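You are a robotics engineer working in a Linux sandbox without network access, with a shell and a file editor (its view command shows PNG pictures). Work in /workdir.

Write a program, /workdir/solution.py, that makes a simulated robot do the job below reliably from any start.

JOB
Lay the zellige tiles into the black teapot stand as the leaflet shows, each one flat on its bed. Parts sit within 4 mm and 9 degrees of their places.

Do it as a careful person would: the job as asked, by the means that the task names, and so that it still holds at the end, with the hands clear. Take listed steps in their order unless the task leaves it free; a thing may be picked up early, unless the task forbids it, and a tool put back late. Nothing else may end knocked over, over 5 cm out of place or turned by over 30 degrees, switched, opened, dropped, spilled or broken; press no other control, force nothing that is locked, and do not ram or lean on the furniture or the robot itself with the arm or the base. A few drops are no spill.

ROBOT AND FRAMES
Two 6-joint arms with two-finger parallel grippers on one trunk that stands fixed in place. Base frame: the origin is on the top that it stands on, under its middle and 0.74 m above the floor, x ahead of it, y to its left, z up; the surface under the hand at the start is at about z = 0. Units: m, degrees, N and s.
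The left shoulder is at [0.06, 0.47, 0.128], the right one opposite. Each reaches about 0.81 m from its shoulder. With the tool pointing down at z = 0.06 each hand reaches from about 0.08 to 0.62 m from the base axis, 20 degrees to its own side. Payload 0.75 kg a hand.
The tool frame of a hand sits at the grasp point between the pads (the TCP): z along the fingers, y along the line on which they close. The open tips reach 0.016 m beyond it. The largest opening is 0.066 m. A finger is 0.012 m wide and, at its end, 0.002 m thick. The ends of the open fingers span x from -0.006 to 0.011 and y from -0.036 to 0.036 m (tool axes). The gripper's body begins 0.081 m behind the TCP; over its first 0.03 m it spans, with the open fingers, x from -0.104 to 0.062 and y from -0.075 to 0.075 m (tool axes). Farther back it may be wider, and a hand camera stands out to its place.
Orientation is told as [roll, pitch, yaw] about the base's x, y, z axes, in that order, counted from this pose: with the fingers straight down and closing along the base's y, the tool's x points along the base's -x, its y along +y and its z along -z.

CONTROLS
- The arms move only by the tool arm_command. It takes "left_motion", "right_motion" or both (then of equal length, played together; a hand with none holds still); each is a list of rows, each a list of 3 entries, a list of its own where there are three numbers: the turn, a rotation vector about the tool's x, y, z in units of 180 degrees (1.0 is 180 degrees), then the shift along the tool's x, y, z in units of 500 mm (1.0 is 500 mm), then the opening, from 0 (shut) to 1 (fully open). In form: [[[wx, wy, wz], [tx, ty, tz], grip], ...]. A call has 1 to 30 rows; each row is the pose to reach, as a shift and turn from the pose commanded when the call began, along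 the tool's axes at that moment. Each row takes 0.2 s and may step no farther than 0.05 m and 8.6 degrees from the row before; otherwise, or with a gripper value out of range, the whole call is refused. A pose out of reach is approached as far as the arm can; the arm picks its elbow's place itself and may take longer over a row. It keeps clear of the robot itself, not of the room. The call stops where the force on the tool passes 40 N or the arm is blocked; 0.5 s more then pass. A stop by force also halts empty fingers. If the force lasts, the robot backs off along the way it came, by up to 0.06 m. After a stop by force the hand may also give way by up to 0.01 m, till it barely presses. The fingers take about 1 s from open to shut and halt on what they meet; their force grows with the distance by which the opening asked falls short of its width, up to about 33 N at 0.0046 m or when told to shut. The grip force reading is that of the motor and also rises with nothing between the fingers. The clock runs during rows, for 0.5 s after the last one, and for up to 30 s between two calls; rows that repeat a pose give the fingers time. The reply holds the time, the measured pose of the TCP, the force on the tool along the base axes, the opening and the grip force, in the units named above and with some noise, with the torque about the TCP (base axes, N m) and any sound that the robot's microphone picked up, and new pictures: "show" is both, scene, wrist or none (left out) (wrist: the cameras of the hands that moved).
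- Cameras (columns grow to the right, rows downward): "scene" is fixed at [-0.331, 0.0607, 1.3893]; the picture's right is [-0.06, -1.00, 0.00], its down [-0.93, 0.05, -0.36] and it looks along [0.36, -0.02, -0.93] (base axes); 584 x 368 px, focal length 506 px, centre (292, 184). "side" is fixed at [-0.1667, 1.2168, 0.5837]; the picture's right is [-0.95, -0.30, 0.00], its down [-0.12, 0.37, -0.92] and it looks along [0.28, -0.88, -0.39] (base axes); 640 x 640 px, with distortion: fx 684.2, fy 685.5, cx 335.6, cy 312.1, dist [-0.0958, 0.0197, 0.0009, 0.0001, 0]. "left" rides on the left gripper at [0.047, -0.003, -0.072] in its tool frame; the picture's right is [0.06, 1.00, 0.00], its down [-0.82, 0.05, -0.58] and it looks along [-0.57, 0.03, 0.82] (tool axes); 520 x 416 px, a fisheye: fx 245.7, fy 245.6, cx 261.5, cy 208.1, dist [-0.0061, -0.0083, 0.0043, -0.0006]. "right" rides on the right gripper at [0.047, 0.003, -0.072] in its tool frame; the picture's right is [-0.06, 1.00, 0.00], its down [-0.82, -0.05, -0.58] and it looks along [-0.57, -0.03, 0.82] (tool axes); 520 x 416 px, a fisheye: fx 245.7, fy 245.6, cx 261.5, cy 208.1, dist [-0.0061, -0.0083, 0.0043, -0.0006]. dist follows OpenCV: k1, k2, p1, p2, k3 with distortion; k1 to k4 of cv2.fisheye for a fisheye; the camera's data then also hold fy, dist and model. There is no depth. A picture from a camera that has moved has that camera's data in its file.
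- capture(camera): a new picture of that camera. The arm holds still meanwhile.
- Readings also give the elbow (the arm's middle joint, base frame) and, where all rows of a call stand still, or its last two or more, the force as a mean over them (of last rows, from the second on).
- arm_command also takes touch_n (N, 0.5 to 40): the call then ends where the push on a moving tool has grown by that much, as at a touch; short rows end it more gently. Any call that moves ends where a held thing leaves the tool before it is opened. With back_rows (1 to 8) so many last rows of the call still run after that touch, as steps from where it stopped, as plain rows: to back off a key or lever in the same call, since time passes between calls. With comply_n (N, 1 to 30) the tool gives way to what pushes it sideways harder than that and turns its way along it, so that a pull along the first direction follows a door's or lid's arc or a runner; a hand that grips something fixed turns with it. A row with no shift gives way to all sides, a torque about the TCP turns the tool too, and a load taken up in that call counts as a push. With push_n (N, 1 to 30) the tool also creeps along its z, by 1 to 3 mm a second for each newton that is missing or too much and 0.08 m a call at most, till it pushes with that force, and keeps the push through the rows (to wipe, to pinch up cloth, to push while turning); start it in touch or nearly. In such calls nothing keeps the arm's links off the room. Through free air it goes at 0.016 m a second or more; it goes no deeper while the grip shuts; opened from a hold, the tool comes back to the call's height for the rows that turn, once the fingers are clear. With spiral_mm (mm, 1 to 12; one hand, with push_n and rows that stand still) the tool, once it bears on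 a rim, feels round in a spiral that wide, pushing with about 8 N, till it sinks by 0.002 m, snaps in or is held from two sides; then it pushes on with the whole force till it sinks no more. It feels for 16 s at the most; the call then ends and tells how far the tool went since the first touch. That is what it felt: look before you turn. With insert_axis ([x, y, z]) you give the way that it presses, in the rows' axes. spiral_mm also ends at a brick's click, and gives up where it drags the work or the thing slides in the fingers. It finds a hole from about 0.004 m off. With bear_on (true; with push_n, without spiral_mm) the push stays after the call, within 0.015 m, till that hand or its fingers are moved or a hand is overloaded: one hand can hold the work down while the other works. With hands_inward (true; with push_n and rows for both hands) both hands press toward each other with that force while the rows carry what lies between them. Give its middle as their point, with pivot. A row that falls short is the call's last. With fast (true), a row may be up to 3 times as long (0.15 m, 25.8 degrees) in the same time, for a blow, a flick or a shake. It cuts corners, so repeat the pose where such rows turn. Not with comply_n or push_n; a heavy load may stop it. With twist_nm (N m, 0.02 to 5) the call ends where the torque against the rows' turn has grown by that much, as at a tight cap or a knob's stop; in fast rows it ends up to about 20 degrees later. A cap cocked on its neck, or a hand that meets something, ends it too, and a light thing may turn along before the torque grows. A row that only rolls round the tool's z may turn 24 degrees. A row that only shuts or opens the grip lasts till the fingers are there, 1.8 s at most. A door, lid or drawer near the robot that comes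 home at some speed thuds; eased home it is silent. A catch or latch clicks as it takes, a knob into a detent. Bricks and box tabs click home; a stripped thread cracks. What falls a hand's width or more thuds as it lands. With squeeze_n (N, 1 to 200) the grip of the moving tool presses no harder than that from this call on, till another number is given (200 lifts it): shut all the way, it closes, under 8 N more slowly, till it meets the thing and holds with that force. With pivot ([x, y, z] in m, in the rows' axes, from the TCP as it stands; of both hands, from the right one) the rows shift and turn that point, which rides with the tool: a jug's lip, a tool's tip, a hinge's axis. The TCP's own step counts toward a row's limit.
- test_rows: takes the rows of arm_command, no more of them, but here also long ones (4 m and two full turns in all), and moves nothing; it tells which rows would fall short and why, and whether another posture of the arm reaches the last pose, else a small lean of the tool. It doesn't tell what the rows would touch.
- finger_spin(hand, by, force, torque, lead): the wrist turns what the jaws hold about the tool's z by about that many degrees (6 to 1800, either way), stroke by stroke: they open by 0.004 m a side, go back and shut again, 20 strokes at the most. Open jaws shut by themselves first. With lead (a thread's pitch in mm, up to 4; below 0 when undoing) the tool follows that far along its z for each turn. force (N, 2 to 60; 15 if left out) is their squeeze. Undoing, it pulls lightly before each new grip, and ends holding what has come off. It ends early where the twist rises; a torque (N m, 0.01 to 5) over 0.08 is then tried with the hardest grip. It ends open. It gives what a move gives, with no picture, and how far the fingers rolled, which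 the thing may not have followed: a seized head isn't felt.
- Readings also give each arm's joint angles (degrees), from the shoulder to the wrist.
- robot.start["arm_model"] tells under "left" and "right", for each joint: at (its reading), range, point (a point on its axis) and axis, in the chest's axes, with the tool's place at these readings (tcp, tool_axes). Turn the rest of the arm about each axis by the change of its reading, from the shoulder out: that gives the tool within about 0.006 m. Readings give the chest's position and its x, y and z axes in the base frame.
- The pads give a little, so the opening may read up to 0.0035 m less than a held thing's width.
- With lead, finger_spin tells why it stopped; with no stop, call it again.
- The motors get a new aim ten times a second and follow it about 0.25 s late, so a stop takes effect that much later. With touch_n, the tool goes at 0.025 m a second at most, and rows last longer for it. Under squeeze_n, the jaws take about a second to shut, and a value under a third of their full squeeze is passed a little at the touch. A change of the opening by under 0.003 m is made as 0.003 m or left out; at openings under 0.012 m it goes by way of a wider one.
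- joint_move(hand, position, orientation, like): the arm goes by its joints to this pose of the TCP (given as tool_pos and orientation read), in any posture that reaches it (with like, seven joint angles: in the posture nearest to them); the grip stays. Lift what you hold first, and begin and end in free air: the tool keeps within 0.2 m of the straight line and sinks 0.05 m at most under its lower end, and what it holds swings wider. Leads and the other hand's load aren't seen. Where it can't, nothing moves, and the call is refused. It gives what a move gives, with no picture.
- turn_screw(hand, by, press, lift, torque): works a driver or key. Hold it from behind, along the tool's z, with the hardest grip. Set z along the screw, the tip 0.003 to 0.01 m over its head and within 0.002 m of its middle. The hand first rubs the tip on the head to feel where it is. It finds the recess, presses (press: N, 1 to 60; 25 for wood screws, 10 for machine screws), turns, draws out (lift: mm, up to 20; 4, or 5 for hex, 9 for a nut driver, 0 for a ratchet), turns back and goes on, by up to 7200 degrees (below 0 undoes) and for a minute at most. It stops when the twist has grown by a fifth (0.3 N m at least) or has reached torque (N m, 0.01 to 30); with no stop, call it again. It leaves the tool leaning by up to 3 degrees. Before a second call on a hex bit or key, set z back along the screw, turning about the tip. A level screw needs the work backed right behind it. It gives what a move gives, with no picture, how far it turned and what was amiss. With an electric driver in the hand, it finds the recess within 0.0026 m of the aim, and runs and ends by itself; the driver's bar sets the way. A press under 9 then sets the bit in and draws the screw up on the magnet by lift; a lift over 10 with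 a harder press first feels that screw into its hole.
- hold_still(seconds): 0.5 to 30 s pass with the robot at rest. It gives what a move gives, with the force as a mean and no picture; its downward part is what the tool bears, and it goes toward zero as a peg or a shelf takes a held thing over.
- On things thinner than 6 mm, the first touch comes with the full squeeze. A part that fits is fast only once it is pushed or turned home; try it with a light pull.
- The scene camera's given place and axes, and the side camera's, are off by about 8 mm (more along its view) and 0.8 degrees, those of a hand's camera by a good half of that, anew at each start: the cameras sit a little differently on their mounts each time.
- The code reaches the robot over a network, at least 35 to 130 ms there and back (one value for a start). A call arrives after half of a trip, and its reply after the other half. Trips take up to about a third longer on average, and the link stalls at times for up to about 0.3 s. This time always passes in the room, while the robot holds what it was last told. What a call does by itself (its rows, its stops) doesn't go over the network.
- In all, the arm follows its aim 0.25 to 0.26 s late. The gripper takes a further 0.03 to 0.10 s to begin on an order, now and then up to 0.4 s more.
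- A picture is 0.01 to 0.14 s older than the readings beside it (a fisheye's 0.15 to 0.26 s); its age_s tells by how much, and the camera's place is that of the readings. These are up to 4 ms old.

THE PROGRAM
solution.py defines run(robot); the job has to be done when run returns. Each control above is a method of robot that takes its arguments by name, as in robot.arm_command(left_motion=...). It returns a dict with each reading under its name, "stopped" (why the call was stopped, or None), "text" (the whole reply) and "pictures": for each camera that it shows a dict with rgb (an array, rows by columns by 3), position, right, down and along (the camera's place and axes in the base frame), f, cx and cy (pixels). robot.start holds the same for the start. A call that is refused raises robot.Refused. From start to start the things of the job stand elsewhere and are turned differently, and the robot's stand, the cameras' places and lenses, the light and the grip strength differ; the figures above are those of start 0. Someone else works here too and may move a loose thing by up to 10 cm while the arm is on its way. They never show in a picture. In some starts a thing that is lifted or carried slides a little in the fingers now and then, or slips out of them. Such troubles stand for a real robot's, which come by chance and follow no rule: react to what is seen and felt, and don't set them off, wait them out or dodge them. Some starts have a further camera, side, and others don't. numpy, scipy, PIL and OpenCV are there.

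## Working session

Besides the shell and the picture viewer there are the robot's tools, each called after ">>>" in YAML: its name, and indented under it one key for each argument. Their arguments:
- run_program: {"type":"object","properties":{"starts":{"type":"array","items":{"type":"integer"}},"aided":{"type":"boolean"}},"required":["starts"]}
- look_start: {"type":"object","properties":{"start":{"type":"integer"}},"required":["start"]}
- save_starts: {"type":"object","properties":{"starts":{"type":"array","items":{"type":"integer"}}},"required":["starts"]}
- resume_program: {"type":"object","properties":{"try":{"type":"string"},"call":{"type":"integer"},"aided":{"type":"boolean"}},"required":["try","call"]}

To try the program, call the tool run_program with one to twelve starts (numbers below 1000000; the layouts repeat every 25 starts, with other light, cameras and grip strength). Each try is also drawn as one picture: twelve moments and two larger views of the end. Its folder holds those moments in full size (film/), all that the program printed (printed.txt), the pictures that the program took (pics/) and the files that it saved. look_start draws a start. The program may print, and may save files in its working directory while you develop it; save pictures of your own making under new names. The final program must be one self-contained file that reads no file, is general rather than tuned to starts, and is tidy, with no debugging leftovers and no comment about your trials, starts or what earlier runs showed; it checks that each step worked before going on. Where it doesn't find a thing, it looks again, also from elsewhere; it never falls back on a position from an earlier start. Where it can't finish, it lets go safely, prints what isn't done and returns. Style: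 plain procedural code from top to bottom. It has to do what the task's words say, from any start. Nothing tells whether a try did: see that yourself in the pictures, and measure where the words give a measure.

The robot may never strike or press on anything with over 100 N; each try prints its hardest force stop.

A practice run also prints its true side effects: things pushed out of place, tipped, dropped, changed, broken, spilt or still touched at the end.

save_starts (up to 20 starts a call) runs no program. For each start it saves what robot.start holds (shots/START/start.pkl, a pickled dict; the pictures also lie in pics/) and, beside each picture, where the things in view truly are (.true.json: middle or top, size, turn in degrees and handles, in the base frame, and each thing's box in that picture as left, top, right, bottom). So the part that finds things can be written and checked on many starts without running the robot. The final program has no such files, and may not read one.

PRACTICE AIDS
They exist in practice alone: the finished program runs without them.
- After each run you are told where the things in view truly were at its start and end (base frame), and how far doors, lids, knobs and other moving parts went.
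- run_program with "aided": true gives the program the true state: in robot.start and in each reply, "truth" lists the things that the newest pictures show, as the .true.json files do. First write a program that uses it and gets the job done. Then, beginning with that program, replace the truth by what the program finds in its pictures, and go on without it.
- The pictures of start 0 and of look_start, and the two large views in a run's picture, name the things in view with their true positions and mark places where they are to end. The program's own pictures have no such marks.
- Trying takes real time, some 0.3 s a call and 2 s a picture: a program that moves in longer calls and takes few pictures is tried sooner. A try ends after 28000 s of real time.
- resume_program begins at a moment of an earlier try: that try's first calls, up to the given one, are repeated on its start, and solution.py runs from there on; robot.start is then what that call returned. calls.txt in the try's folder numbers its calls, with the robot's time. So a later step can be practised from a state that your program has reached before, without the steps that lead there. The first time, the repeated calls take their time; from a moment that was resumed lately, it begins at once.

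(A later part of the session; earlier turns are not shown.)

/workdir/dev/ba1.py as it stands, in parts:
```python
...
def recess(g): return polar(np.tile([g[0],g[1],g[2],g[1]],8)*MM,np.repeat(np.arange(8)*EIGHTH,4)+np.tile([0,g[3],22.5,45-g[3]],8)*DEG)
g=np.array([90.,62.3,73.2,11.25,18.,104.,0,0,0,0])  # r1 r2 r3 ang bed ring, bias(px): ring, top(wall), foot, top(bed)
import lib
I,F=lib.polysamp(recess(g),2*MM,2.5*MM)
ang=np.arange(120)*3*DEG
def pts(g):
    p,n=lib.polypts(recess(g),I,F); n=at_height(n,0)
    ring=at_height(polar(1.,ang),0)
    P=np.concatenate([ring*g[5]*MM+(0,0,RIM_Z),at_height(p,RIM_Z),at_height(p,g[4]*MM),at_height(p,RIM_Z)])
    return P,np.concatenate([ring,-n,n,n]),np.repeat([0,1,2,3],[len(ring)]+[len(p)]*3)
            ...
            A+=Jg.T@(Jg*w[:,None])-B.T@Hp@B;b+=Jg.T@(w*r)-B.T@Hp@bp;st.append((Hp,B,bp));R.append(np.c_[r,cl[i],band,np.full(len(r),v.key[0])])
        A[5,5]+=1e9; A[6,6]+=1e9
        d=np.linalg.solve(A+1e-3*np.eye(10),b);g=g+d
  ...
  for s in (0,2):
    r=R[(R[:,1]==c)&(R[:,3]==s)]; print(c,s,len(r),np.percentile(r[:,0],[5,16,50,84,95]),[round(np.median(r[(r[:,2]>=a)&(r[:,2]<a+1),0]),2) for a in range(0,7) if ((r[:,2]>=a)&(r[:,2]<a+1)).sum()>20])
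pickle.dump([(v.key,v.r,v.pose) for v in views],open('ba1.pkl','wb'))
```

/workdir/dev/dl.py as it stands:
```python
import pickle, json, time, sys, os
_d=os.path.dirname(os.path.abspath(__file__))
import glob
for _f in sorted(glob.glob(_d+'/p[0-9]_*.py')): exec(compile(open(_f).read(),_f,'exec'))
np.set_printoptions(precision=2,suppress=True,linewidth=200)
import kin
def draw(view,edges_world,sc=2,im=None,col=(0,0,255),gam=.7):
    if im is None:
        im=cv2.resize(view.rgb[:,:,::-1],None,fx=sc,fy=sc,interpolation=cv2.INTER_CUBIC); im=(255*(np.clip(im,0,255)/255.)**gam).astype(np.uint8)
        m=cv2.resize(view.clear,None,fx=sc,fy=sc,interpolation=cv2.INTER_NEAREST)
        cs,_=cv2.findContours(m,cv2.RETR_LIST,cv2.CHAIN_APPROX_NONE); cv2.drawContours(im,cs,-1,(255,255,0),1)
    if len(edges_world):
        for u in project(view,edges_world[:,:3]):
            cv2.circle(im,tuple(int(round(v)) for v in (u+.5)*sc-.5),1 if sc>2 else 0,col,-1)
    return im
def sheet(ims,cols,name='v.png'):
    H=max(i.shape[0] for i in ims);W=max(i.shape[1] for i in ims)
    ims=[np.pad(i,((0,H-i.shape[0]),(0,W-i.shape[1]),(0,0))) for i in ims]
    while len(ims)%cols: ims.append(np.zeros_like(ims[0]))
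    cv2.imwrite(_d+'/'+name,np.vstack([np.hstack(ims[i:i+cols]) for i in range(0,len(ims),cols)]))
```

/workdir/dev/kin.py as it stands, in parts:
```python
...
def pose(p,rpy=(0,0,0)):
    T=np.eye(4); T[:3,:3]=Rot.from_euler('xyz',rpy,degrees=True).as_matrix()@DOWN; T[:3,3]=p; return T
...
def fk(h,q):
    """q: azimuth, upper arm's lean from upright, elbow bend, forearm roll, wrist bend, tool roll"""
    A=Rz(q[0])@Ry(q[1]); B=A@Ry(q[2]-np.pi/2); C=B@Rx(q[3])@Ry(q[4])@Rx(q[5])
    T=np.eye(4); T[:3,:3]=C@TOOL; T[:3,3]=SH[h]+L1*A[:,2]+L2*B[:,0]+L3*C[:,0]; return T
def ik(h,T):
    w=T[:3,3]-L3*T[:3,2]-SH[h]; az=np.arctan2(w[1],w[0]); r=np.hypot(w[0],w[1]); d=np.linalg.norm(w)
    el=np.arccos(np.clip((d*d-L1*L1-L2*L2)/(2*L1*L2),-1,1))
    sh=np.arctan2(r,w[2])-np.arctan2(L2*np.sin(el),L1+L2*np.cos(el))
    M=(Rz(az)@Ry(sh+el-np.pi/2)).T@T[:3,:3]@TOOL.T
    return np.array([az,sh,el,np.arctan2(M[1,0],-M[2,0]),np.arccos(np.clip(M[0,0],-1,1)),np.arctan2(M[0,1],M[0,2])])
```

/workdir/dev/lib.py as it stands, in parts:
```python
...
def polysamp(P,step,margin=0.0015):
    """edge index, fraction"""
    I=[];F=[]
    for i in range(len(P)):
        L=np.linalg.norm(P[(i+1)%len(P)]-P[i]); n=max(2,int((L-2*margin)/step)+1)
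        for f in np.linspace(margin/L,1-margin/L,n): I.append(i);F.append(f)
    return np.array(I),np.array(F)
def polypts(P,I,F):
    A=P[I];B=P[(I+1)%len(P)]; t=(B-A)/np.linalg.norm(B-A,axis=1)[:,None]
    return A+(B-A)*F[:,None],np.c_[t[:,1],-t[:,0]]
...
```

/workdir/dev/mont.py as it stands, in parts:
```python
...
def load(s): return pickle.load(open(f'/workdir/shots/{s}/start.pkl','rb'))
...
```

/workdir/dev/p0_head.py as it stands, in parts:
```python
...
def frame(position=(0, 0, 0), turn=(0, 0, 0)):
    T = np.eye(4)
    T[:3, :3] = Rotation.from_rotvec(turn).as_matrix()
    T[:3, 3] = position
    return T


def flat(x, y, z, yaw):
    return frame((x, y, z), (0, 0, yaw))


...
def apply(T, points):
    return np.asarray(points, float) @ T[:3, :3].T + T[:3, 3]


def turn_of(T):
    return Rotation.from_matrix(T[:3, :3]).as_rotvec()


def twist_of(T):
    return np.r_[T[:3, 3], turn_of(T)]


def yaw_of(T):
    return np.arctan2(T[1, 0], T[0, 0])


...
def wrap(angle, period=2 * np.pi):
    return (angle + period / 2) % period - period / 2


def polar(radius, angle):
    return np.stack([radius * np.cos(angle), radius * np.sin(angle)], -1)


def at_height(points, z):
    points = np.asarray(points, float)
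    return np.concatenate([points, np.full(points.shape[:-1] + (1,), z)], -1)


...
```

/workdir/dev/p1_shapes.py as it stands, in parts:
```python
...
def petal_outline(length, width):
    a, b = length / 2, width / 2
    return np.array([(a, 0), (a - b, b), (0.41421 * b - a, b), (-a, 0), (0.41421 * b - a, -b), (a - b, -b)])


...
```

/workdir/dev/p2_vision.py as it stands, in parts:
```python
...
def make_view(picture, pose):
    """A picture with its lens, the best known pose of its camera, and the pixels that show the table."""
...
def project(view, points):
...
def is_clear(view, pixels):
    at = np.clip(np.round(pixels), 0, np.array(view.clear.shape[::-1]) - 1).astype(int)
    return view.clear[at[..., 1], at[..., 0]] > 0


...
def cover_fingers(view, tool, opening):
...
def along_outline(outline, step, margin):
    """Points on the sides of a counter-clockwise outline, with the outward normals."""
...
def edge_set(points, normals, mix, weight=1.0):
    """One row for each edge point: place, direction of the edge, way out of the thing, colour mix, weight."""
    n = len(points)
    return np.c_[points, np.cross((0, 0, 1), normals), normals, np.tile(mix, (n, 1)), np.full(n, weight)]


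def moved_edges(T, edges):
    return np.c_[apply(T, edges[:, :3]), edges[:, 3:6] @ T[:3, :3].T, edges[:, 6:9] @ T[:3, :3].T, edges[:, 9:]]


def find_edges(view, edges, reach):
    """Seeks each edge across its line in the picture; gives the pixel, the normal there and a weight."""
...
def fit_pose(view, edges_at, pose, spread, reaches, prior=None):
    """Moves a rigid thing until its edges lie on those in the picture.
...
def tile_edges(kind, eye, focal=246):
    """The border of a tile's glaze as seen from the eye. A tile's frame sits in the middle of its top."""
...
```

```bash
cd /workdir/dev; python - <<'EOF'
s=open('ba1.py').read()
s=s.replace("18.,104.,0,0,0,0]","18.,26.,0,0,0,0]").replace("ring*g[5]*MM+(0,0,RIM_Z)","ring*104*MM+(0,0,g[5]*MM)").replace("A[5,5]+=1e9; A[6,6]+=1e9","A[6,6]+=1e9; A[7,7]+=FIX")
s=s.replace("import lib","import lib\nFIX=float(sys.argv[1])").replace("[round(np.median(r[(r[:,2]>=a)&(r[:,2]<a+1),0]),2) for a in range(0,7) if ((r[:,2]>=a)&(r[:,2]<a+1)).sum()>20]","np.array([np.median(r[(r[:,2]>=a)&(r[:,2]<a+1),0]) for a in range(0,12) if ((r[:,2]>=a)&(r[:,2]<a+1)).sum()>20])")
open('ba1.py','w').write(s)
EOF
python ba1.py 0; python ba1.py 1e9
```

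```text
[88.76 61.19 71.81 11.29 17.39 24.18 -0.    0.19 -0.28 -0.35]
[88.62 61.1  71.71 11.28 17.42 24.11 -0.    0.15 -0.26 -0.32]
[88.6  61.09 71.7  11.28 17.43 24.09 -0.    0.15 -0.27 -0.31]
[88.6  61.09 71.69 11.28 17.43 24.09 -0.    0.15 -0.27 -0.31]
0 0 3285 [-0.4  -0.23 -0.    0.24  0.43] [-0.1   0.    0.05  0.06 -0.02 -0.03 -0.    0.27]
0 2 3268 [-0.44 -0.22  0.    0.27  0.5 ] [-0.    0.02  0.12  0.05 -0.01 -0.04  0.03  0.3 ]
1 0 6084 [-0.27 -0.16 -0.01  0.15  0.24] [-0.04  0.01  0.   -0.   -0.01 -0.09 -0.01]
1 2 6560 [-0.24 -0.13 -0.    0.15  0.23] [-0.03  0.    0.02  0.01 -0.02 -0.03 -0.05]
2 0 5192 [-0.49 -0.23 -0.01  0.16  0.25] [-0.07  0.01  0.    0.01 -0.03 -0.09]
2 2 5710 [-0.43 -0.2  -0.    0.16  0.25] [-0.08  0.02  0.04 -0.   -0.02 -0.05 -0.13]
3 0 294 [-0.6  -0.28 -0.01  0.21  0.34] [-0.03  0.03 -0.05  0.01]
3 2 336 [-0.54 -0.2  -0.02  0.2   0.38] [ 0.   -0.03 -0.03 -0.06]
[88.52 61.07 71.69 11.26 17.42 24.33  0.    0.   -0.12 -0.21]
[88.43 61.02 71.62 11.26 17.46 24.22  0.    0.   -0.15 -0.22]
[88.41 61.01 71.61 11.26 17.47 24.2   0.    0.   -0.15 -0.22]
[88.41 61.01 71.61 11.26 17.47 24.2   0.    0.   -0.15 -0.22]
0 0 3286 [-0.41 -0.23  0.    0.24  0.42] [-0.08  0.01  0.04  0.06 -0.01 -0.03 -0.01  0.26]
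0 2 3265 [-0.44 -0.23  0.    0.26  0.49] [ 0.    0.02  0.12  0.05 -0.01 -0.04  0.01  0.3 ]
1 0 6075 [-0.28 -0.15 -0.    0.14  0.26] [-0.03  0.01  0.01 -0.   -0.01 -0.09  0.02]
1 2 6559 [-0.25 -0.13  0.    0.14  0.25] [-0.02  0.01  0.02  0.01 -0.01 -0.03 -0.05]
2 0 5219 [-0.49 -0.24 -0.01  0.15  0.25] [-0.06  0.01  0.01  0.01 -0.04 -0.09]
2 2 5730 [-0.44 -0.2   0.    0.15  0.25] [-0.08  0.02  0.04  0.   -0.02 -0.05 -0.13]
3 0 307 [-0.59 -0.29 -0.01  0.19  0.33] [-0.02  0.05 -0.04  0.  ]
3 2 346 [-0.52 -0.21 -0.01  0.19  0.36] [ 0.02 -0.04 -0.02 -0.07]
```

```bash
cd /workdir/dev; cat > ba2.py <<'EOF'
from dl import *
D=pickle.load(open('cal1.pkl','rb')); V=pickle.load(open('ba1.pkl','rb'))
P=np.concatenate([at_height(polar(r,np.arange(8)*EIGHTH),RIM_Z) for r in (0.06,0.1)])
for key,(M0,M,rec,tr) in D.items():
    s,h=key; vs=[(r,C) for k,r,C in V if k==key]
    S=flat(*tr[0]['centre'][:2],0,wrap(tr[0]['yaw']*DEG,EIGHTH))
    q=[kin.ik(h,kin.pose(r[h+'_tool_pos'],r[h+'_orientation'])) for r,C in vs]
    views=[make_view(r['pictures'][h],C) for r,C in vs]; U=[project(v,P) for v in views]; OK=[is_clear(v,u) for v,u in zip(views,U)]
    def res(x,use,show=False):
        x=x*use; out=[]
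        SS=S@flat(x[6]*MM,x[7]*MM,x[8]*MM,x[9]*DEG); MM_=frame(x[10:13]*MM,x[13:16]*DEG)@M
        for qq,v,u,ok,(r,C) in zip(q,views,U,OK,vs):
            v.pose=kin.fk(h,qq+x[:6]*DEG)@MM_
            Pw=apply(SS,P*(1+x[16]/100)); out.append((project(v,Pw)-u)[ok].ravel()/3)
            if show:
                E=inv(SS)@v.pose@inv(C); print('   ',(apply(E,[0,0,RIM_Z])-(0,0,RIM_Z))*1000,turn_of(E)/DEG)
        return np.concatenate(out+[x/np.array([3]*6+[.3,.3,.1,.3]+[1]*3+[.3]*3+[10])*.3])
    for name,use in (('off',[1]*10+[0]*7),('off+scale',[1]*10+[0]*6+[1]),('all',[1]*17)):
        use=np.array(use); f=least_squares(res,np.zeros(17),args=(use,),loss='soft_l1',f_scale=.3)
        print(key,name,'rms px',round(3*np.sqrt(np.mean(f.fun[:-17]**2)),2),f.x*use)
    if key==(0,'left'): res(f.x,use,True)
EOF
python ba2.py
```

```text
(0, 'right') off rms px 0.36 [ 0.14 -0.25 -0.04  1.21 -1.04 -4.03  0.21  2.31  0.02  0.35  0.    0.    0.    0.    0.    0.    0.  ]
(0, 'right') off+scale rms px 0.34 [ 0.13 -0.18 -0.1   1.22 -1.   -4.05  0.21  2.22  0.02  0.36  0.    0.    0.    0.    0.    0.   -0.29]
(0, 'right') all rms px 0.26 [ 0.12 -0.27 -0.12  1.25 -0.99 -4.2   0.21  2.54  0.01  0.51  0.35  0.18  0.69 -0.02 -0.14 -0.02 -0.14]
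(0, 'left') off rms px 0.52 [-0.71  0.27 -0.31  1.93  0.28  0.58 -0.17  0.66 -0.    0.14  0.    0.    0.    0.    0.    0.    0.  ]
(0, 'left') off+scale rms px 0.36 [-0.67  0.54 -0.51  1.91  0.47  0.71 -0.17  1.27  0.02  0.05 -0.   -0.    0.    0.    0.    0.   -1.02]
(0, 'left') all rms px 0.19 [-0.66  0.26 -0.26  1.88  0.28  0.77 -0.16  1.16  0.    0.01  0.34  0.04 -0.35  0.07  0.13  0.01 -0.16]
    [-0.37  0.01 -0.25] [-0.06 -0.02 -0.02]
    [-0.17 -0.01 -0.16] [-0.05  0.05 -0.07]
    [-0.08 -0.11 -0.25] [ 0.07 -0.1  -0.01]
    [ 0.23  0.11 -0.33] [-0.1   0.21 -0.03]
    [-0.01  0.05 -0.46] [-0.03 -0.11  0.  ]
    [ 0.04 -0.16 -0.07] [-0.06 -0.   -0.03]
    [ 0.1  -0.07 -0.15] [ 0.11  0.03 -0.04]
    [-0.15 -0.12 -0.35] [-0.02  0.01 -0.04]
    [-0.02  0.   -0.2 ] [0.15 0.06 0.1 ]
    [ 0.16  0.09 -0.36] [ 0.   -0.1  -0.02]
    [ 0.05  0.01 -0.17] [-0.1   0.14  0.05]
    [ 0.3  -0.23 -0.28] [-0.12  0.27  0.16]
    [ 0.32  0.22 -0.25] [-0.03  0.09  0.05]
    [ 0.25  0.07 -0.01] [-0.24  0.3   0.17]
    [ 0.03 -0.11 -0.38] [-0.07 -0.08 -0.07]
    [ 0.05 -0.27 -0.46] [-0.05  0.04 -0.01]
    [-0.16  0.05 -0.19] [ 0.04 -0.    0.01]
    [ 0.13 -0.01 -0.26] [-0.01 -0.02  0.03]
    [-0.04 -0.   -0.39] [0.08 0.09 0.01]
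    [ 0.04  0.01 -0.33] [-0.04  0.1   0.04]
    [ 0.17 -0.06 -0.65] [ 0.09  0.03 -0.02]
    [-0.07 -0.15 -0.07] [-0.04 -0.02  0.03]
(2, 'right') off rms px 0.29 [-0.37 -0.43  0.57  1.7  -0.97  3.34  0.17  2.    0.    0.07  0.    0.    0.    0.    0.    0.    0.  ]
(2, 'right') off+scale rms px 0.23 [-0.39 -0.32  0.48  1.73 -0.9   3.29  0.18  1.89  0.01  0.09  0.    0.    0.    0.    0.    0.   -0.44]
(2, 'right') all rms px 0.17 [-0.42 -0.47  0.58  1.77 -0.91  3.27  0.17  1.72  0.    0.05  0.37  0.03  0.33  0.02 -0.08  0.02 -0.11]
(2, 'left') off rms px 0.41 [-2.84  0.43  0.02  6.43 -2.49  0.3  -0.11  1.8  -0.   -0.7   0.    0.    0.    0.    0.    0.    0.  ]
(2, 'left') off+scale rms px 0.38 [-2.83  0.53 -0.04  6.42 -2.43  0.35 -0.11  1.97  0.   -0.73 -0.    0.    0.    0.    0.    0.   -0.4 ]
(2, 'left') all rms px 0.29 [-2.83  0.43 -0.01  6.42 -2.43  0.61 -0.11  1.98 -0.01 -0.97  0.41  0.06  0.21  0.18 -0.14  0.01 -0.1 ]
```

```bash
cd /workdir/dev; cat >> ba2.py <<'EOF'
    use=np.array([1]*10+[0]*7); f=least_squares(res,np.zeros(17),args=(use,),loss='soft_l1',f_scale=.3)
    D[key]=D[key]+(f.x[:6]*DEG,)
pickle.dump(D,open('cal2.pkl','wb'))
EOF
python ba2.py >/dev/null; cat > t1.py <<'EOF'
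from dl import *
D=pickle.load(open('cal2.pkl','rb'))
ims=[]
for (s,h),(M0,M,rec,tr,off) in D.items():
    for tag,T,r,C in rec:
        if tag!='tile': continue
        tool=kin.fk(h,kin.ik(h,kin.pose(r[h+'_tool_pos'],r[h+'_orientation']))+off)
        v=make_view(r['pictures'][h],tool@M); cover_fingers(v,tool,0.066)
        t=min(tr[1:],key=lambda t:np.linalg.norm(np.array(t['centre'][:2])-T[:2,3]))
        kind={'star':'star','peta':'blue','diam':'white'}[t['name'][:4]]
        P=flat(*t['centre'][:2],THICK,t['yaw']*DEG)
        im=draw(v,apply(P,at_height(along_outline(OUTLINE[kind],2*MM,0)[0],0)),3)
        c=(project(v,P[:3,3])*3).astype(int); im=im[max(c[1]-170,0):c[1]+170,max(c[0]-170,0):c[0]+170].copy()
        cv2.putText(im,f'{s}{h[0]} {t["yaw"]}',(5,20),0,.6,(255,255,255),2); ims.append(im)
print(len(ims)); sheet(ims[::2][:24],6)
EOF
python t1.py
```

```text
48
```

View /workdir/dev/v.png

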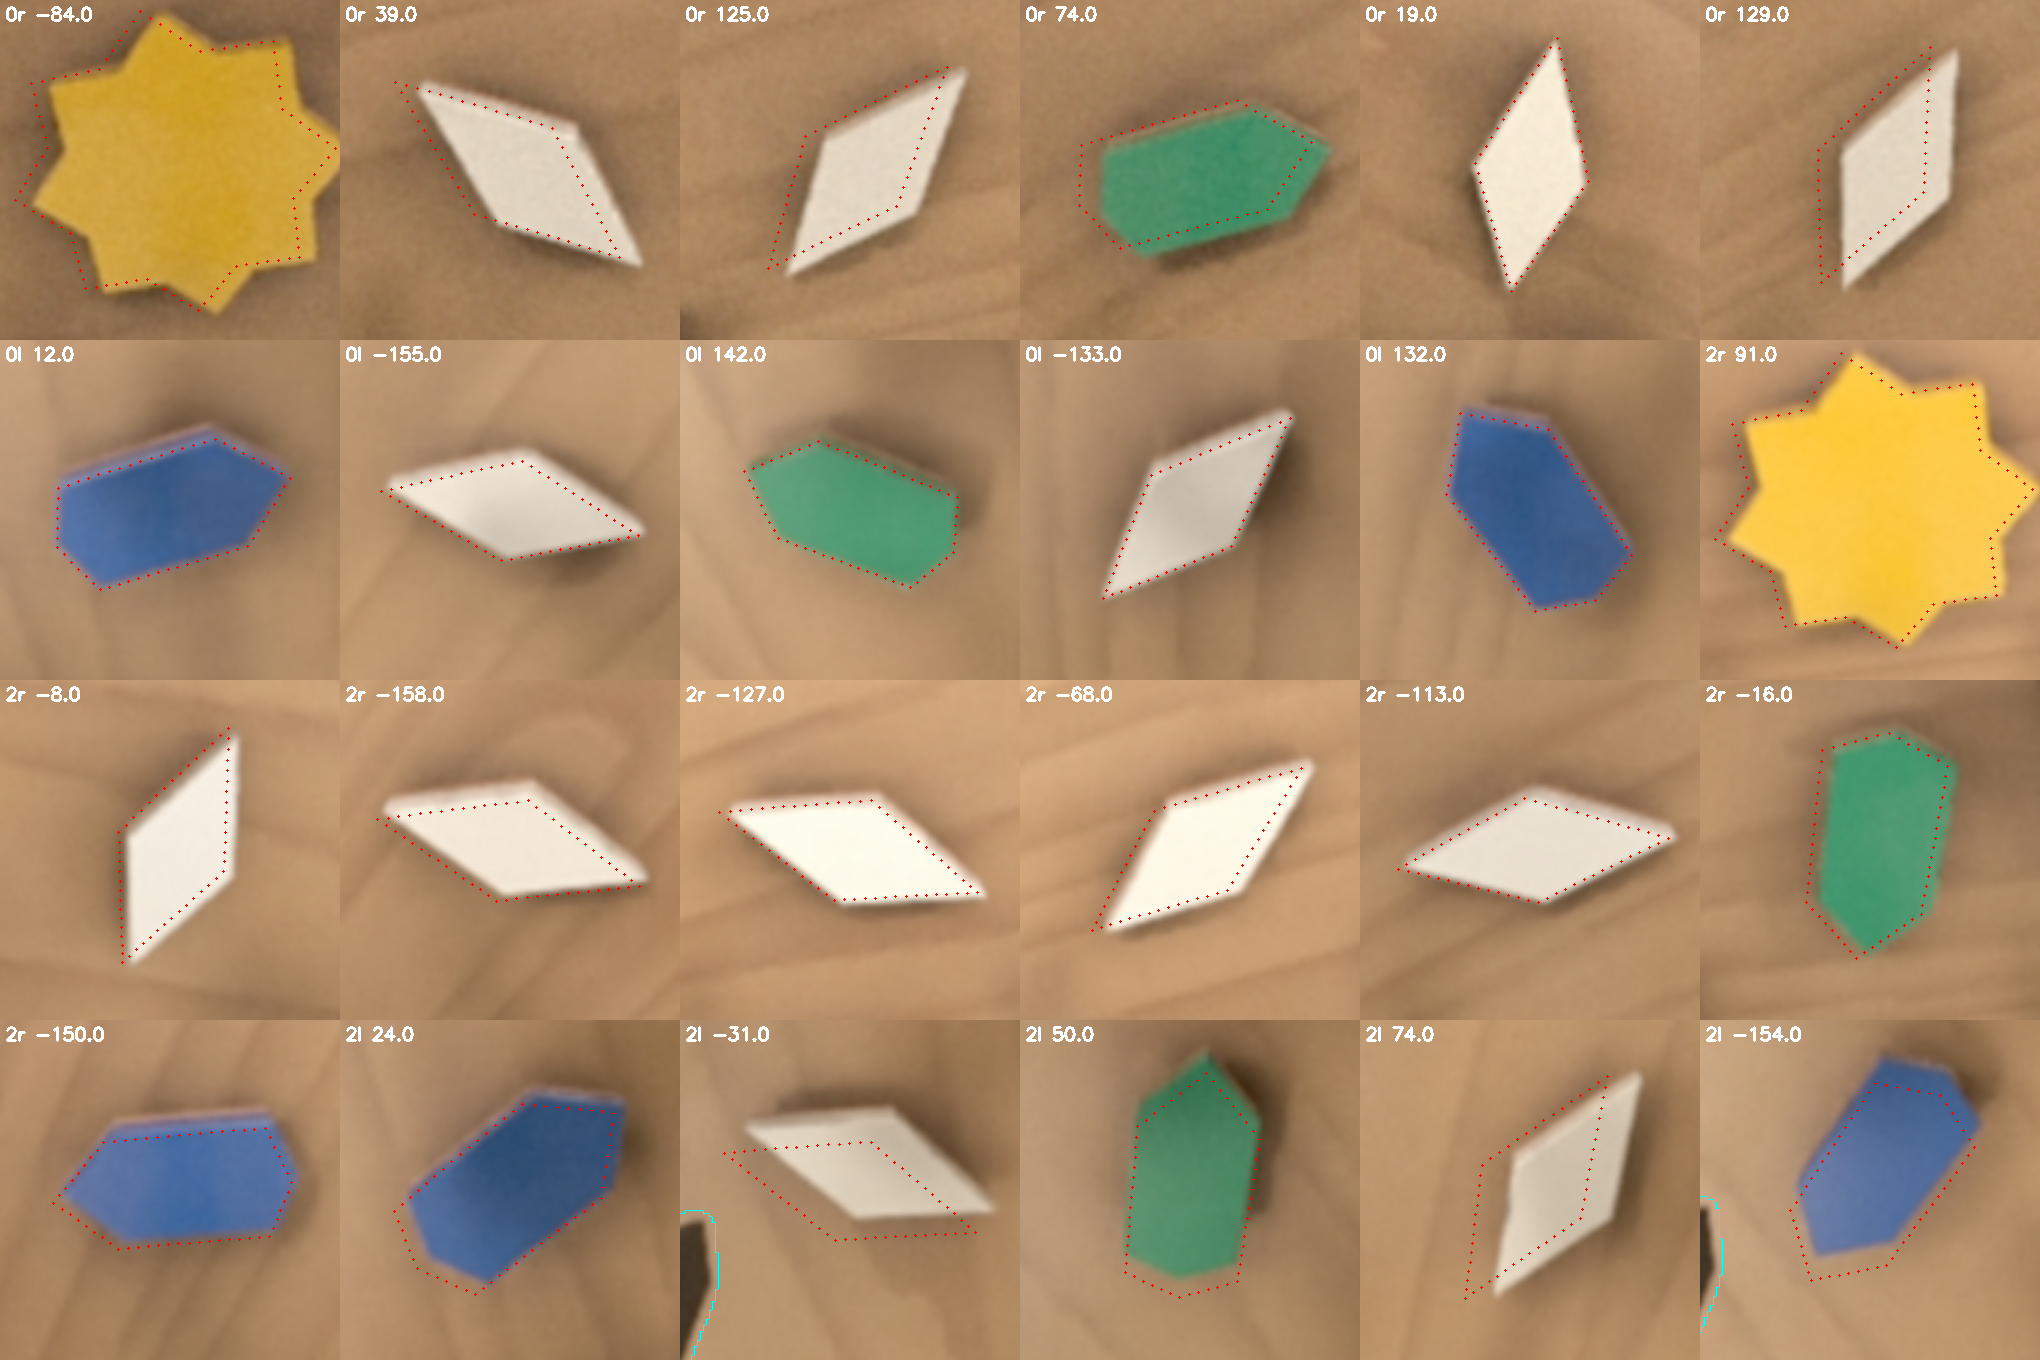

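```bash
cd /workdir/dev; cat > t2.py <<'EOF'
from dl import *
import lib
D=pickle.load(open('cal2.pkl','rb'))
def outl(kind,g):
    if kind=='star': return polar(np.tile([g[0],g[1]],8)*MM,np.arange(16)*EIGHTH/2)
    if kind=='white': return np.array([(g[4],0),(0,g[5]),(-g[4],0),(0,-g[5])])*MM/2
    return petal_outline(g[2]*MM,g[3]*MM)
g=np.array([30,22.96,45,22,51,21.1,8.]);NG=len(g)
views=[]
for (s,h),(M0,M,rec,tr,off) in D.items():
    for tag,T,r,C in rec:
        if tag!='tile': continue
        q=kin.ik(h,kin.pose(r[h+'_tool_pos'],r[h+'_orientation'])); tool=kin.fk(h,q+off)
        v=make_view(r['pictures'][h],tool@M); cover_fingers(v,tool,0.066)
        t=min(tr[1:],key=lambda t:np.linalg.norm(np.array(t['centre'][:2])-T[:2,3]))
        kind={'star':'star','peta':'blue','diam':'white'}[t['name'][:4]]
        P=flat(*t['centre'][:2],THICK,t['yaw']*DEG)
        if kind=='blue':
            u=project(v,P[:3,3]).astype(int); c=v.rgb[u[1],u[0]]
            if c[1]>c[2]: kind='green'
        v.P0=P; P,sh,n=fit_pose(v,lambda e:tile_edges(kind,e),P,[5*MM,5*MM,.1*MM,.1*DEG,.1*DEG,5*DEG],(14,9,5,3,2))
        v.P=P; v.kind=kind; v.key=(s,h); v.q=q; v.IF=lib.polysamp(outl(kind,g),1.2*MM,1.5*MM); v.sh=sh; views.append(v)
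def pts(v,g):
    p,n=lib.polypts(outl(v.kind,g),*v.IF); n=at_height(n,0)
    return np.concatenate([at_height(p,0),at_height(p,-g[6]*MM)]),np.concatenate([n,n]),np.repeat([0,1],len(p))
for reach in (2,2):
    obs=[]
    for v in views:
        P,N,cl=pts(v,g); eye=apply(inv(v.P),v.pose[:3,3]); band=246*8*MM*np.sum((eye-P)*N,1)/np.sum((eye-P)**2,1)
        f,n,st,us=find_edges(v,moved_edges(v.P,edge_set(P,N,CONTRAST[v.kind])),reach); ok=st>.3
        obs.append((np.flatnonzero(ok),f[ok],n[ok],band[ok]))
    for _ in range(4):
        A=np.zeros((NG,NG));b=np.zeros(NG);st=[];R=[]
        for v,(i,f,n,band) in zip(views,obs):
            P,N,cl=pts(v,g); dP=[pts(v,g+1e-3*e)[0]-P for e in np.eye(NG)]; pr=lambda X:project(v,apply(v.P,X))
            u=pr(P[i]); r=np.sum((f-u)*n,1)
            Jg=np.stack([np.sum((pr(P[i]+d[i])-u)*n,1)/1e-3 for d in dP],1)
            sl=np.stack([np.sum((pr(P[i]+1e-5*e)-u)*n,1)/1e-5 for e in np.eye(3)],1); Jp=np.c_[sl,np.cross(P[i],sl)]
            w=1/(1+(r/.4)**2)**2*np.where(cl[i]==0,band<0,band>2.5)
            pull=np.diag(1/np.array([1,1,.5*MM,.2*DEG,.2*DEG,1])**2); tw=twist_of(inv(v.P)@flat(*v.P[:2,3],THICK,yaw_of(v.P)))
            Hp=np.linalg.inv(Jp.T@(Jp*w[:,None])+pull);B=Jp.T@(Jg*w[:,None]);bp=Jp.T@(w*r)+pull@tw
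            A+=Jg.T@(Jg*w[:,None])-B.T@Hp@B;b+=Jg.T@(w*r)-B.T@Hp@bp;st.append((Hp,B,bp));R.append(np.c_[r,cl[i],band,np.full(len(r),list(OUTLINE).index(v.kind))])
        d=np.linalg.solve(A+1e-3*np.eye(NG),b);g=g+d
        for v,(Hp,B,bp) in zip(views,st):
            x=Hp@(bp-B@d); v.P=v.P@frame(x[:3],x[3:])
    print(g)
R=np.concatenate(R)
for k,kind in enumerate(OUTLINE):
  for c in (0,1):
    r=R[(R[:,1]==c)&(R[:,3]==k)]; print(kind,c,[(float(a),round(float(np.median(r[m,0])),2),round(float(np.std(r[m,0])),2)) for a in np.arange(-4,7,1.) for m in [(r[:,2]>=a)&(r[:,2]<a+1)] if m.sum()>8 and (c==0 or a>=0)])
for kind in OUTLINE: OUTLINE[kind]=outl(kind,g)
GLAZE=g[6]*MM
for v in views:
    P,sh,n=fit_pose(v,lambda e:tile_edges(v.kind,e),v.P,[5*MM,5*MM,5*MM,.1*DEG,.1*DEG,5*DEG],(2,2))
    print(v.key,v.kind,np.round(v.q/DEG),(P[:3,3]-v.P0[:3,3])*1000,round(wrap(yaw_of(P)-yaw_of(v.P0))/DEG,1),round(sh,2),n)
EOF
python t2.py
```

```text
[29.82 22.91 44.5  21.93 51.64 21.43  6.53]
[29.78 22.91 44.45 21.89 51.83 21.49  6.18]
star 0 [(-4.0, 0.07, 0.19), (-3.0, -0.01, 0.2), (-2.0, 0.03, 0.27), (0.0, 0.12, 0.32), (1.0, 0.05, 0.42), (2.0, 0.8, 0.79), (3.0, 0.58, 1.06)]
star 1 [(0.0, -0.27, 0.5), (1.0, -0.95, 0.57), (2.0, -0.88, 0.54)]
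blue 0 [(-4.0, -0.01, 0.06), (-3.0, -0.02, 0.08), (-2.0, 0.03, 0.12), (-1.0, 0.05, 0.17), (0.0, -0.22, 0.31), (1.0, 0.38, 0.33), (2.0, 0.33, 0.48), (3.0, 0.96, 0.55), (4.0, 0.88, 0.36)]
blue 1 [(0.0, -0.67, 0.47), (1.0, -0.97, 0.27), (2.0, -1.62, 0.31), (3.0, -0.67, 0.54)]
green 0 [(-4.0, 0.01, 0.1), (-3.0, 0.03, 0.13), (-2.0, 0.03, 0.15), (-1.0, 0.0, 0.18), (0.0, -0.42, 0.14), (1.0, 0.05, 0.27), (2.0, 0.33, 0.58), (3.0, 0.39, 0.67), (4.0, -0.04, 0.67)]
green 1 [(0.0, -0.63, 0.28), (1.0, -1.3, 0.2), (2.0, -1.62, 0.45), (3.0, -1.23, 0.43)]
white 0 [(-4.0, -0.02, 0.12), (-3.0, 0.0, 0.14), (-2.0, -0.04, 0.23), (-1.0, -0.04, 0.15), (0.0, -0.31, 0.49), (1.0, 0.59, 0.7), (2.0, -0.18, 0.79), (3.0, -0.7, 0.61), (4.0, -0.2, 0.43)]
white 1 [(0.0, -0.7, 0.55), (1.0, -1.04, 0.67), (2.0, -0.1, 0.61), (3.0, 0.0, 0.22), (4.0, 0.05, 0.23)]
(0, 'right') star [46. 54. 44.  0. 83. 50.] [0.66 3.32 0.79] 0.6 0.83 90
(0, 'right') star [ 46.  54.  43.  -0.  84. -50.] [0.52 3.56 0.97] 0.4 1.0 90
(0, 'right') white [39. 42. 68. -0. 73. 50.] [ 3.03  3.72 -0.86] 0.4 1.0 66
(0, 'right') white [ 39.  40.  68.   0.  72. -50.] [2.06 4.49 0.03] 0.5 0.95 63
(0, 'right') white [ 35.  19. 101.   0.  61.  49.] [ 2.97  2.61 -1.75] 0.2 0.99 87
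(0, 'right') white [ 35.  18. 101.  -0.  61. -50.] [ 2.2   5.39 -3.63] 0.7 0.97 64
(0, 'right') green [ 19.  -1. 123.  -0.  58.  50.] [3.43 2.51 0.84] 0.5 0.68 50
(0, 'right') green [ 18.  -1. 123.  -0.  58. -49.] [3.46 3.11 1.09] 0.7 1.0 68
(0, 'right') white [79. 28. 88. -0. 65. 50.] [ 1.13  0.12 -1.79] -0.0 1.0 66
(0, 'right') white [ 79.  28.  88.   0.  65. -50.] [ 0.94  0.56 -1.97] -0.0 0.92 59
(0, 'right') white [ 23.  18. 103.   0.  61.  49.] [ 3.09  3.52 -0.11] 0.1 1.0 66
(0, 'right') white [ 22.  18. 102.  -0.  61. -50.] [ 3.23  5.48 -2.34] 0.1 1.0 66
(0, 'left') blue [-48.  30.  86.  -0.  66.  50.] [-0.06  0.38 -0.15] -0.1 0.6 50
(0, 'left') blue [-48.  29.  86.   0.  66. -50.] [-0.21  0.99  0.29] -0.0 0.81 68
(0, 'left') white [ -7.   4. 119.   0.  58.  49.] [ 1.39  0.45 -2.27] -0.1 1.0 66
(0, 'left') white [ -6.   3. 119.   0.  58. -50.] [ 0.43  1.63 -0.04] -0.1 1.0 66
(0, 'left') green [-57.  13. 108.  -0.  60.  50.] [ 0.18 -0.08  0.04] -0.4 0.6 50
(0, 'left') green [-57.  13. 107.   0.  60. -50.] [ 0.8   0.22 -0.67] -0.4 0.82 50
(0, 'left') white [-43.  43.  63.   0.  75.  49.] [ 0.48 -0.97 -2.37] -0.0 1.0 66
(0, 'left') white [-42.  44.  62.   0.  75. -50.] [ 1.06  0.75 -0.9 ] 0.1 1.0 88
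(0, 'left') blue [-34.  29.  87.   0.  65.  50.] [0.   0.53 0.61] 0.0 0.82 50
(0, 'left') blue [-34.  28.  87.  -0.  66. -50.] [ 0.49  0.8  -0.03] 0.2 0.6 50
(2, 'right') star [ 49.  15. 107.   0.  60.  50.] [ 0.74  2.01 -0.74] 0.4 0.83 90
(2, 'right') star [ 49.  14. 107.  -0.  60. -50.] [ 0.69  2.43 -0.35] 0.4 0.84 91
(2, 'right') white [ 71.  16. 104.   0.  61.  49.] [ 1.09  2.01 -1.01] -0.2 0.75 66
(2, 'right') white [ 72.  16. 103.  -0.  61. -50.] [ 0.24  2.73 -1.97] -0.1 0.95 63
(2, 'right') white [ 5. 21. 98.  0. 62. 49.] [ 0.85  1.43 -1.57] -0.0 1.0 68
(2, 'right') white [  5.  21.  97.  -0.  62. -50.] [ 0.78  2.75 -0.66] 0.1 0.86 76
(2, 'right') white [ 39.  -6. 129.   0.  58.  49.] [ 2.13  1.37 -1.92] -0.2 1.0 66
(2, 'right') white [ 39.  -7. 129.  -0.  59. -50.] [ 0.95  2.16 -1.47] -0.3 0.93 82
(2, 'right') white [39. 29. 86.  0. 66. 49.] [ 2.35  2.04 -2.66] 0.5 1.0 66
(2, 'right') white [ 39.  29.  85.   0.  66. -50.] [ 0.93  3.52 -2.04] 1.0 0.97 85
(2, 'right') white [ 28.   3. 120.  -0.  58.  50.] [ 1.59  0.85 -2.5 ] -0.2 1.0 88
(2, 'right') white [ 28.   2. 120.   0.  58. -50.] [ 0.56  1.56 -0.  ] -0.3 1.0 44
(2, 'right') green [48. 33. 79. -0. 69. 50.] [ 0.76  1.99 -1.26] 0.2 0.89 68
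(2, 'right') green [ 49.  33.  79.  -0.  69. -49.] [0.24 2.13 0.23] 0.1 0.6 50
(2, 'right') blue [ -7.   3. 120.   0.  58.  49.] [0.51 2.04 0.4 ] -0.2 0.68 50
(2, 'right') blue [ -7.   2. 120.  -0.  58. -50.] [0.66 2.18 0.41] 0.2 1.0 62
(2, 'left') blue [-52.  25.  93.  -0.  64.  50.] [ 2.56  1.18 -0.21] -0.2 1.0 50
(2, 'left') blue [-52.  24.  93.  -0.  63. -50.] [ 1.48  1.8  -0.53] -0.4 0.83 45
(2, 'left') white [-47. -10. 131.   0.  59.  49.] [ 5.01  3.22 -1.37] -0.1 0.95 63
(2, 'left') white [-47. -10. 131.   0.  59. -50.] [ 6.93  4.45 -3.72] -0.5 1.0 66
(2, 'left') green [-70.  16. 104.  -0.  61.  50.] [2.05 3.12 0.08] -0.6 1.0 62
(2, 'left') green [-70.  16. 103.   0.  61. -50.] [ 2.42  3.05 -0.16] -0.6 0.7 53
(2, 'left') white [-21.   8. 115.   0.  59.  49.] [ 6.57  0.12 -4.64] -0.3 1.0 66
(2, 'left') white [-21.   8. 114.  -0.  59. -49.] [ 7.37  2.15 -4.03] -0.2 1.0 66
(2, 'left') blue [-66.  -1. 124.  -0.  58.  50.] [3.56 3.61 0.08] -0.5 1.0 45
(2, 'left') blue [-66.  -1. 123.   0.  58. -50.] [3.51 3.69 0.51] -0.5 0.82 50
```

```bash
cd /workdir/dev; cat e3.py; cat an3.py; ls ../runs/007_start3 ../runs/004_start0 | head -30; head -c 6000 ../runs/007_start3/printed.txt
```

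```text
def run(robot):
    h='right'
    jm(robot,h,pose([0.30,-0.06,0.12]))
    q0=ik(h,CMD[h]); sg=np.array([1,1,1,1,1,1.])
    for k in range(8): play(robot,h,[fk(h,q0)],tag='same')
    for k in range(1,41): play(robot,h,[fk(h,q0+sg*np.radians(0.06*k))],tag='stair')
    for k in range(8): play(robot,h,[CMD[h]],tag='same')
    for k in range(4): still(robot,h,1.0)
    play(robot,h,line(CMD[h],fk(h,q0-sg*np.radians(2.5))),tag='back')
    play(robot,h,line(CMD[h],fk(h,q0)),tag='back')
    for k in range(1,41): play(robot,h,[fk(h,q0+sg*np.radians(0.06*k))],tag='stair')
    save()
from lib import *
L=pickle.load(open(f'../runs/005_start2/log.pkl','rb'))
ims=[r['pictures'][h]['rgb'][:,:,::-1] for tag,h,T,r in L if tag=='finger']
o=[]
for i in (0,2,4):
    im=cv2.resize(ims[i][150:260,90:440],None,fx=5,fy=5,interpolation=cv2.INTER_CUBIC); o.append((255*(im/255.)**.55).astype(np.uint8))
cv2.imwrite('v.png',np.vstack(o))
../runs/004_start0:
calls.txt
film
film.png
log.pkl
pics
printed.txt
solution.py

../runs/007_start3:
calls.txt
film
film.png
log.pkl
pics
printed.txt
solution.py
```

```bash
cd /workdir/dev; cat > an4.py <<'EOF'
from dl import *
L=pickle.load(open('../runs/007_start3/log.pkl','rb'))
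h='right'; q0=kin.ik(h,L[0][2])
for tag,_,T,r in L:
    qr=kin.ik(h,kin.pose(r[h+'_tool_pos'],r[h+'_orientation'])); qc=kin.ik(h,T)
    print(tag[:3],'%5.1f'%r['time'],'%5.2f'%((qc-q0)[0]/DEG),(qr-q0)/DEG)
print(r['text']); print({k:v for k,v in r.items() if k not in('text','pictures')})
EOF
python an4.py
```

```text
jm   1.1  0.00 [-0.06  0.55 -0.22 -0.07  0.56 -0.35]
sam   1.9  0.00 [-0.04  0.63 -0.22 -0.07  0.48 -0.34]
sam   2.6  0.00 [-0.05  0.62 -0.16 -0.07  0.43 -0.34]
sam   3.4  0.00 [-0.02  0.66 -0.19 -0.12  0.51 -0.31]
sam   4.2  0.00 [-0.02  0.67 -0.18 -0.12  0.49 -0.31]
sam   4.9  0.00 [-0.02  0.65 -0.09 -0.12  0.42 -0.3 ]
sam   5.7  0.00 [-0.02  0.66 -0.07 -0.12  0.39 -0.3 ]
sam   6.5  0.00 [-0.02  0.63 -0.01 -0.12  0.35 -0.3 ]
sam   7.3  0.00 [ 0.01  0.7  -0.08 -0.17  0.44 -0.27]
sta   8.0  0.06 [-0.02  0.66  0.08 -0.12  0.23 -0.3 ]
sta   8.8  0.12 [-0.01  0.7   0.38 -0.08  0.04 -0.1 ]
sta   9.7  0.18 [-0.02  0.77  0.29  0.24  0.11 -0.17]
sta  10.4  0.24 [-0.02  0.74  0.46  0.27  0.13 -0.18]
sta  11.2  0.30 [0.15 0.78 0.51 0.17 0.21 0.01]
sta  11.9  0.36 [ 0.14  0.91  0.81  0.23  0.27 -0.03]
sta  12.7  0.42 [0.24 0.88 0.85 0.24 0.26 0.08]
sta  13.5  0.48 [0.25 0.99 0.71 0.5  0.44 0.13]
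sta  14.2  0.54 [0.24 0.99 0.74 0.54 0.54 0.11]
sta  15.0  0.60 [0.37 0.96 0.79 0.54 0.52 0.14]
sta  15.8  0.66 [0.37 0.97 1.07 0.58 0.38 0.23]
sta  16.5  0.72 [0.56 1.33 1.09 0.48 0.97 0.32]
sta  17.5  0.78 [0.54 1.36 1.13 0.52 1.04 0.29]
sta  18.3  0.84 [0.59 1.43 1.1  0.49 0.85 0.45]
sta  19.0  0.90 [0.64 1.36 1.28 0.82 0.8  0.72]
sta  19.8  0.96 [0.62 1.47 1.14 0.86 0.98 0.69]
sta  20.5  1.02 [0.69 1.46 1.55 0.82 0.66 0.86]
sta  21.3  1.08 [0.64 1.48 1.58 1.14 0.67 0.84]
sta  22.1  1.14 [0.78 1.51 1.55 1.1  0.75 0.98]
sta  22.8  1.20 [0.86 1.86 1.6  1.1  1.38 1.03]
sta  23.6  1.26 [1.06 1.8  1.73 1.12 1.3  1.22]
sta  24.4  1.32 [1.09 1.88 1.61 1.17 1.25 1.24]
sta  25.1  1.38 [1.13 1.82 1.78 1.41 1.15 1.33]
sta  25.9  1.44 [1.13 1.88 1.8  1.45 1.2  1.32]
sta  26.6  1.50 [1.26 1.87 1.96 1.45 1.28 1.43]
sta  27.4  1.56 [1.3  1.85 2.   1.37 1.21 1.5 ]
sta  28.1  1.62 [1.31 2.12 2.05 1.8  1.58 1.48]
sta  28.9  1.68 [1.28 2.15 2.03 1.89 1.62 1.43]
sta  29.7  1.74 [1.3  2.23 2.04 1.88 1.75 1.44]
sta  30.5  1.80 [1.42 2.27 2.05 1.85 1.77 1.56]
sta  31.2  1.86 [1.6  2.34 2.11 1.82 1.73 1.74]
sta  32.0  1.92 [1.62 2.28 2.28 1.82 1.62 1.75]
sta  32.7  1.98 [1.74 2.31 2.43 1.83 1.66 1.86]
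sta  33.5  2.04 [1.72 2.36 2.52 2.04 1.75 1.78]
sta  34.2  2.10 [1.73 2.35 2.63 2.14 1.7  1.86]
sta  35.0  2.16 [1.76 2.67 2.71 2.07 2.27 1.85]
sta  35.8  2.22 [1.74 2.7  2.69 2.15 2.31 1.8 ]
sta  36.5  2.28 [1.79 2.65 2.8  2.12 2.11 1.87]
sta  37.3  2.34 [1.81 2.67 2.82 2.45 2.12 1.91]
sta  38.1  2.40 [1.88 2.7  2.87 2.4  2.14 1.88]
sam  38.8  2.40 [1.98 2.75 2.81 2.47 2.27 2.06]
sam  39.6  2.40 [1.99 2.73 2.86 2.47 2.24 2.06]
sam  40.4  2.40 [2.   2.73 2.9  2.47 2.2  2.07]
sam  41.1  2.40 [2.02 2.77 2.86 2.43 2.29 2.1 ]
sam  41.9  2.40 [2.02 2.78 2.87 2.43 2.27 2.1 ]
sam  42.6  2.40 [2.03 2.76 2.92 2.43 2.24 2.11]
sam  43.4  2.40 [2.04 2.76 2.94 2.42 2.22 2.02]
sam  44.2  2.40 [2.04 2.75 2.98 2.42 2.19 2.02]
sti  45.7  2.40 [2.08 2.8  2.94 2.37 2.27 2.06]
sti  47.3  2.40 [2.04 2.76 3.06 2.46 2.24 2.  ]
sti  48.9  2.40 [2.05 2.76 3.09 2.46 2.2  2.01]
sti  50.4  2.40 [2.08 2.81 3.06 2.41 2.28 2.04]
bac  51.8 -2.50 [-2.53 -0.66 -1.47 -2.39 -2.14 -2.57]
bac  52.7  0.00 [-0.13  0.53  0.01 -0.07 -0.24 -0.52]
sta  53.5  0.06 [-0.12  0.57  0.36 -0.05 -0.27 -0.41]
sta  54.2  0.12 [-0.11  0.54  0.43 -0.06 -0.08 -0.3 ]
sta  55.0  0.18 [-0.13  0.63  0.4   0.28  0.06 -0.39]
sta  55.8  0.24 [-0.1   0.83  0.35  0.17  0.31 -0.34]
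sta  56.5  0.30 [ 0.02  0.77  0.48  0.2   0.38 -0.23]
sta  57.3  0.36 [ 0.01  0.78  0.74  0.24  0.24 -0.25]
sta  58.1  0.42 [ 0.04  0.8   0.75  0.47  0.23 -0.17]
sta  58.8  0.48 [ 0.04  0.82  0.9   0.54  0.33 -0.19]
sta  59.6  0.54 [ 0.18  0.87  0.9   0.5   0.37 -0.03]
sta  60.3  0.60 [ 0.16  0.9   1.05  0.53  0.33 -0.07]
sta  61.1  0.66 [0.34 0.98 1.01 0.53 0.51 0.11]
sta  62.1  0.72 [0.37 1.36 1.16 0.64 0.97 0.09]
sta  62.8  0.78 [0.39 1.33 1.22 0.71 0.63 0.1 ]
sta  63.7  0.84 [0.44 1.4  1.41 0.7  0.59 0.15]
sta  64.5  0.90 [0.46 1.38 1.5  0.95 0.89 0.1 ]
sta  65.2  0.96 [0.45 1.4  1.48 1.   0.81 0.08]
sta  66.0  1.02 [0.62 1.41 1.51 1.   1.   0.25]
sta  66.8  1.08 [0.74 1.41 1.58 1.01 0.92 0.36]
sta  67.6  1.14 [0.75 1.43 1.58 1.01 0.9  0.37]
sta  68.4  1.20 [0.77 1.44 1.64 0.99 0.9  0.9 ]
sta  69.2  1.26 [0.83 1.64 1.69 1.39 1.21 0.95]
sta  70.0  1.32 [0.85 1.72 1.68 1.29 1.31 0.98]
sta  71.0  1.38 [1.04 1.7  1.98 1.24 1.12 0.98]
sta  71.9  1.44 [1.1  1.79 2.   1.33 1.28 1.11]
sta  72.7  1.50 [1.15 1.77 2.03 1.51 1.37 1.11]
sta  73.4  1.56 [1.13 1.87 2.24 1.55 1.19 1.07]
sta  74.2  1.62 [1.27 1.9  2.4  1.55 1.44 1.29]
sta  75.0  1.68 [1.28 1.92 2.44 1.6  1.29 1.29]
sta  75.7  1.74 [1.29 2.02 2.54 1.82 1.33 1.23]
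sta  76.5  1.80 [1.27 2.18 2.39 1.86 1.67 1.3 ]
sta  77.2  1.86 [1.39 2.17 2.42 1.86 1.66 1.32]
sta  78.0  1.92 [1.59 2.15 2.51 1.83 1.66 1.51]
sta  78.8  1.98 [1.64 2.15 2.51 1.85 1.66 1.66]
sta  79.5  2.04 [1.69 2.59 2.44 1.86 2.32 1.65]
sta  80.3  2.10 [1.71 2.52 2.55 2.01 2.01 1.65]
sta  81.1  2.16 [1.72 2.5  2.61 2.01 1.97 1.65]
sta  81.8  2.22 [1.9  2.58 2.59 1.98 2.22 1.83]
sta  82.6  2.28 [1.87 2.58 2.67 2.3  2.19 1.82]
sta  83.3  2.34 [1.87 2.64 2.64 2.34 2.29 1.8 ]
sta  84.1  2.40 [1.92 2.64 3.11 2.3  2.13 1.83]
time: 84.1
left_tool_pos: [0.3731, 0.1875, 0.215]
left_orientation: [0.7, 0.8, -0.2]
left_force: [0.4, -1.0, 0.7]
left_wrist_torque: [0.03, 0.06, -0.01]
left_grip_width: 0.0661
left_grasp_force: 0.0
left_joint angles: [42.0, 13.1, 0.0, 75.4, 0.0, 92.7, 41.8]
left_elbow: [0.1532, 0.386, 0.407]
right_tool_pos: [0.2681, -0.0688, 0.0842]
right_orientation: [-5.9, 5.7, -0.7]
right_force: [0.2, 1.1, 1.5]
right_wrist_torque: [0.03, 0.01, 0.07]
right_grip_width: 0.0661
right_grasp_force: 0.0
right_joint angles: [61.6, 27.5, 0.0, 78.9, 2.4, 81.5, 61.4]
right_elbow: [0.1507, -0.3021, 0.3672]
right joints allow a turn about the tool's z of: [110.0, -230.0]
chest position: [-0.0001, 0.0001, 0.128]
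chest axes: [[1.0, 0.0, 0.0], [0.0, 1.0, 0.0], [0.0, 0.0, 1.0]]
{'stopped': None, 'time': 84.1, 'left_tool_pos': [0.3731, 0.1875, 0.215], 'left_orientation': [0.7, 0.8, -0.2], 'left_force': [0.4, -1.0, 0.7], 'left_wrist_torque': [0.03, 0.06, -0.01], 'left_grip_width': 0.0661, 'left_grasp_force': 0.0, 'left_joint angles': [42.0, 13.1, 0.0, 75.4, 0.0, 92.7, 41.8], 'left_elbow': [0.1532, 0.386, 0.407], 'right_tool_pos': [0.2681, -0.0688, 0.0842], 'right_orientation': [-5.9, 5.7, -0.7], 'right_force': [0.2, 1.1, 1.5], 'right_wrist_torque': [0.03, 0.01, 0.07], 'right_grip_width': 0.0661, 'right_grasp_force': 0.0, 'right_joint angles': [61.6, 27.5, 0.0, 78.9, 2.4, 81.5, 61.4], 'right_elbow': [0.1507, -0.3021, 0.3672], "right joints allow a turn about the tool's z of": [110.0, -230.0], 'chest position': [-0.0001, 0.0001, 0.128], 'chest axes': [[1.0, 0.0, 0.0], [0.0, 1.0, 0.0], [0.0, 0.0, 1.0]]}
```

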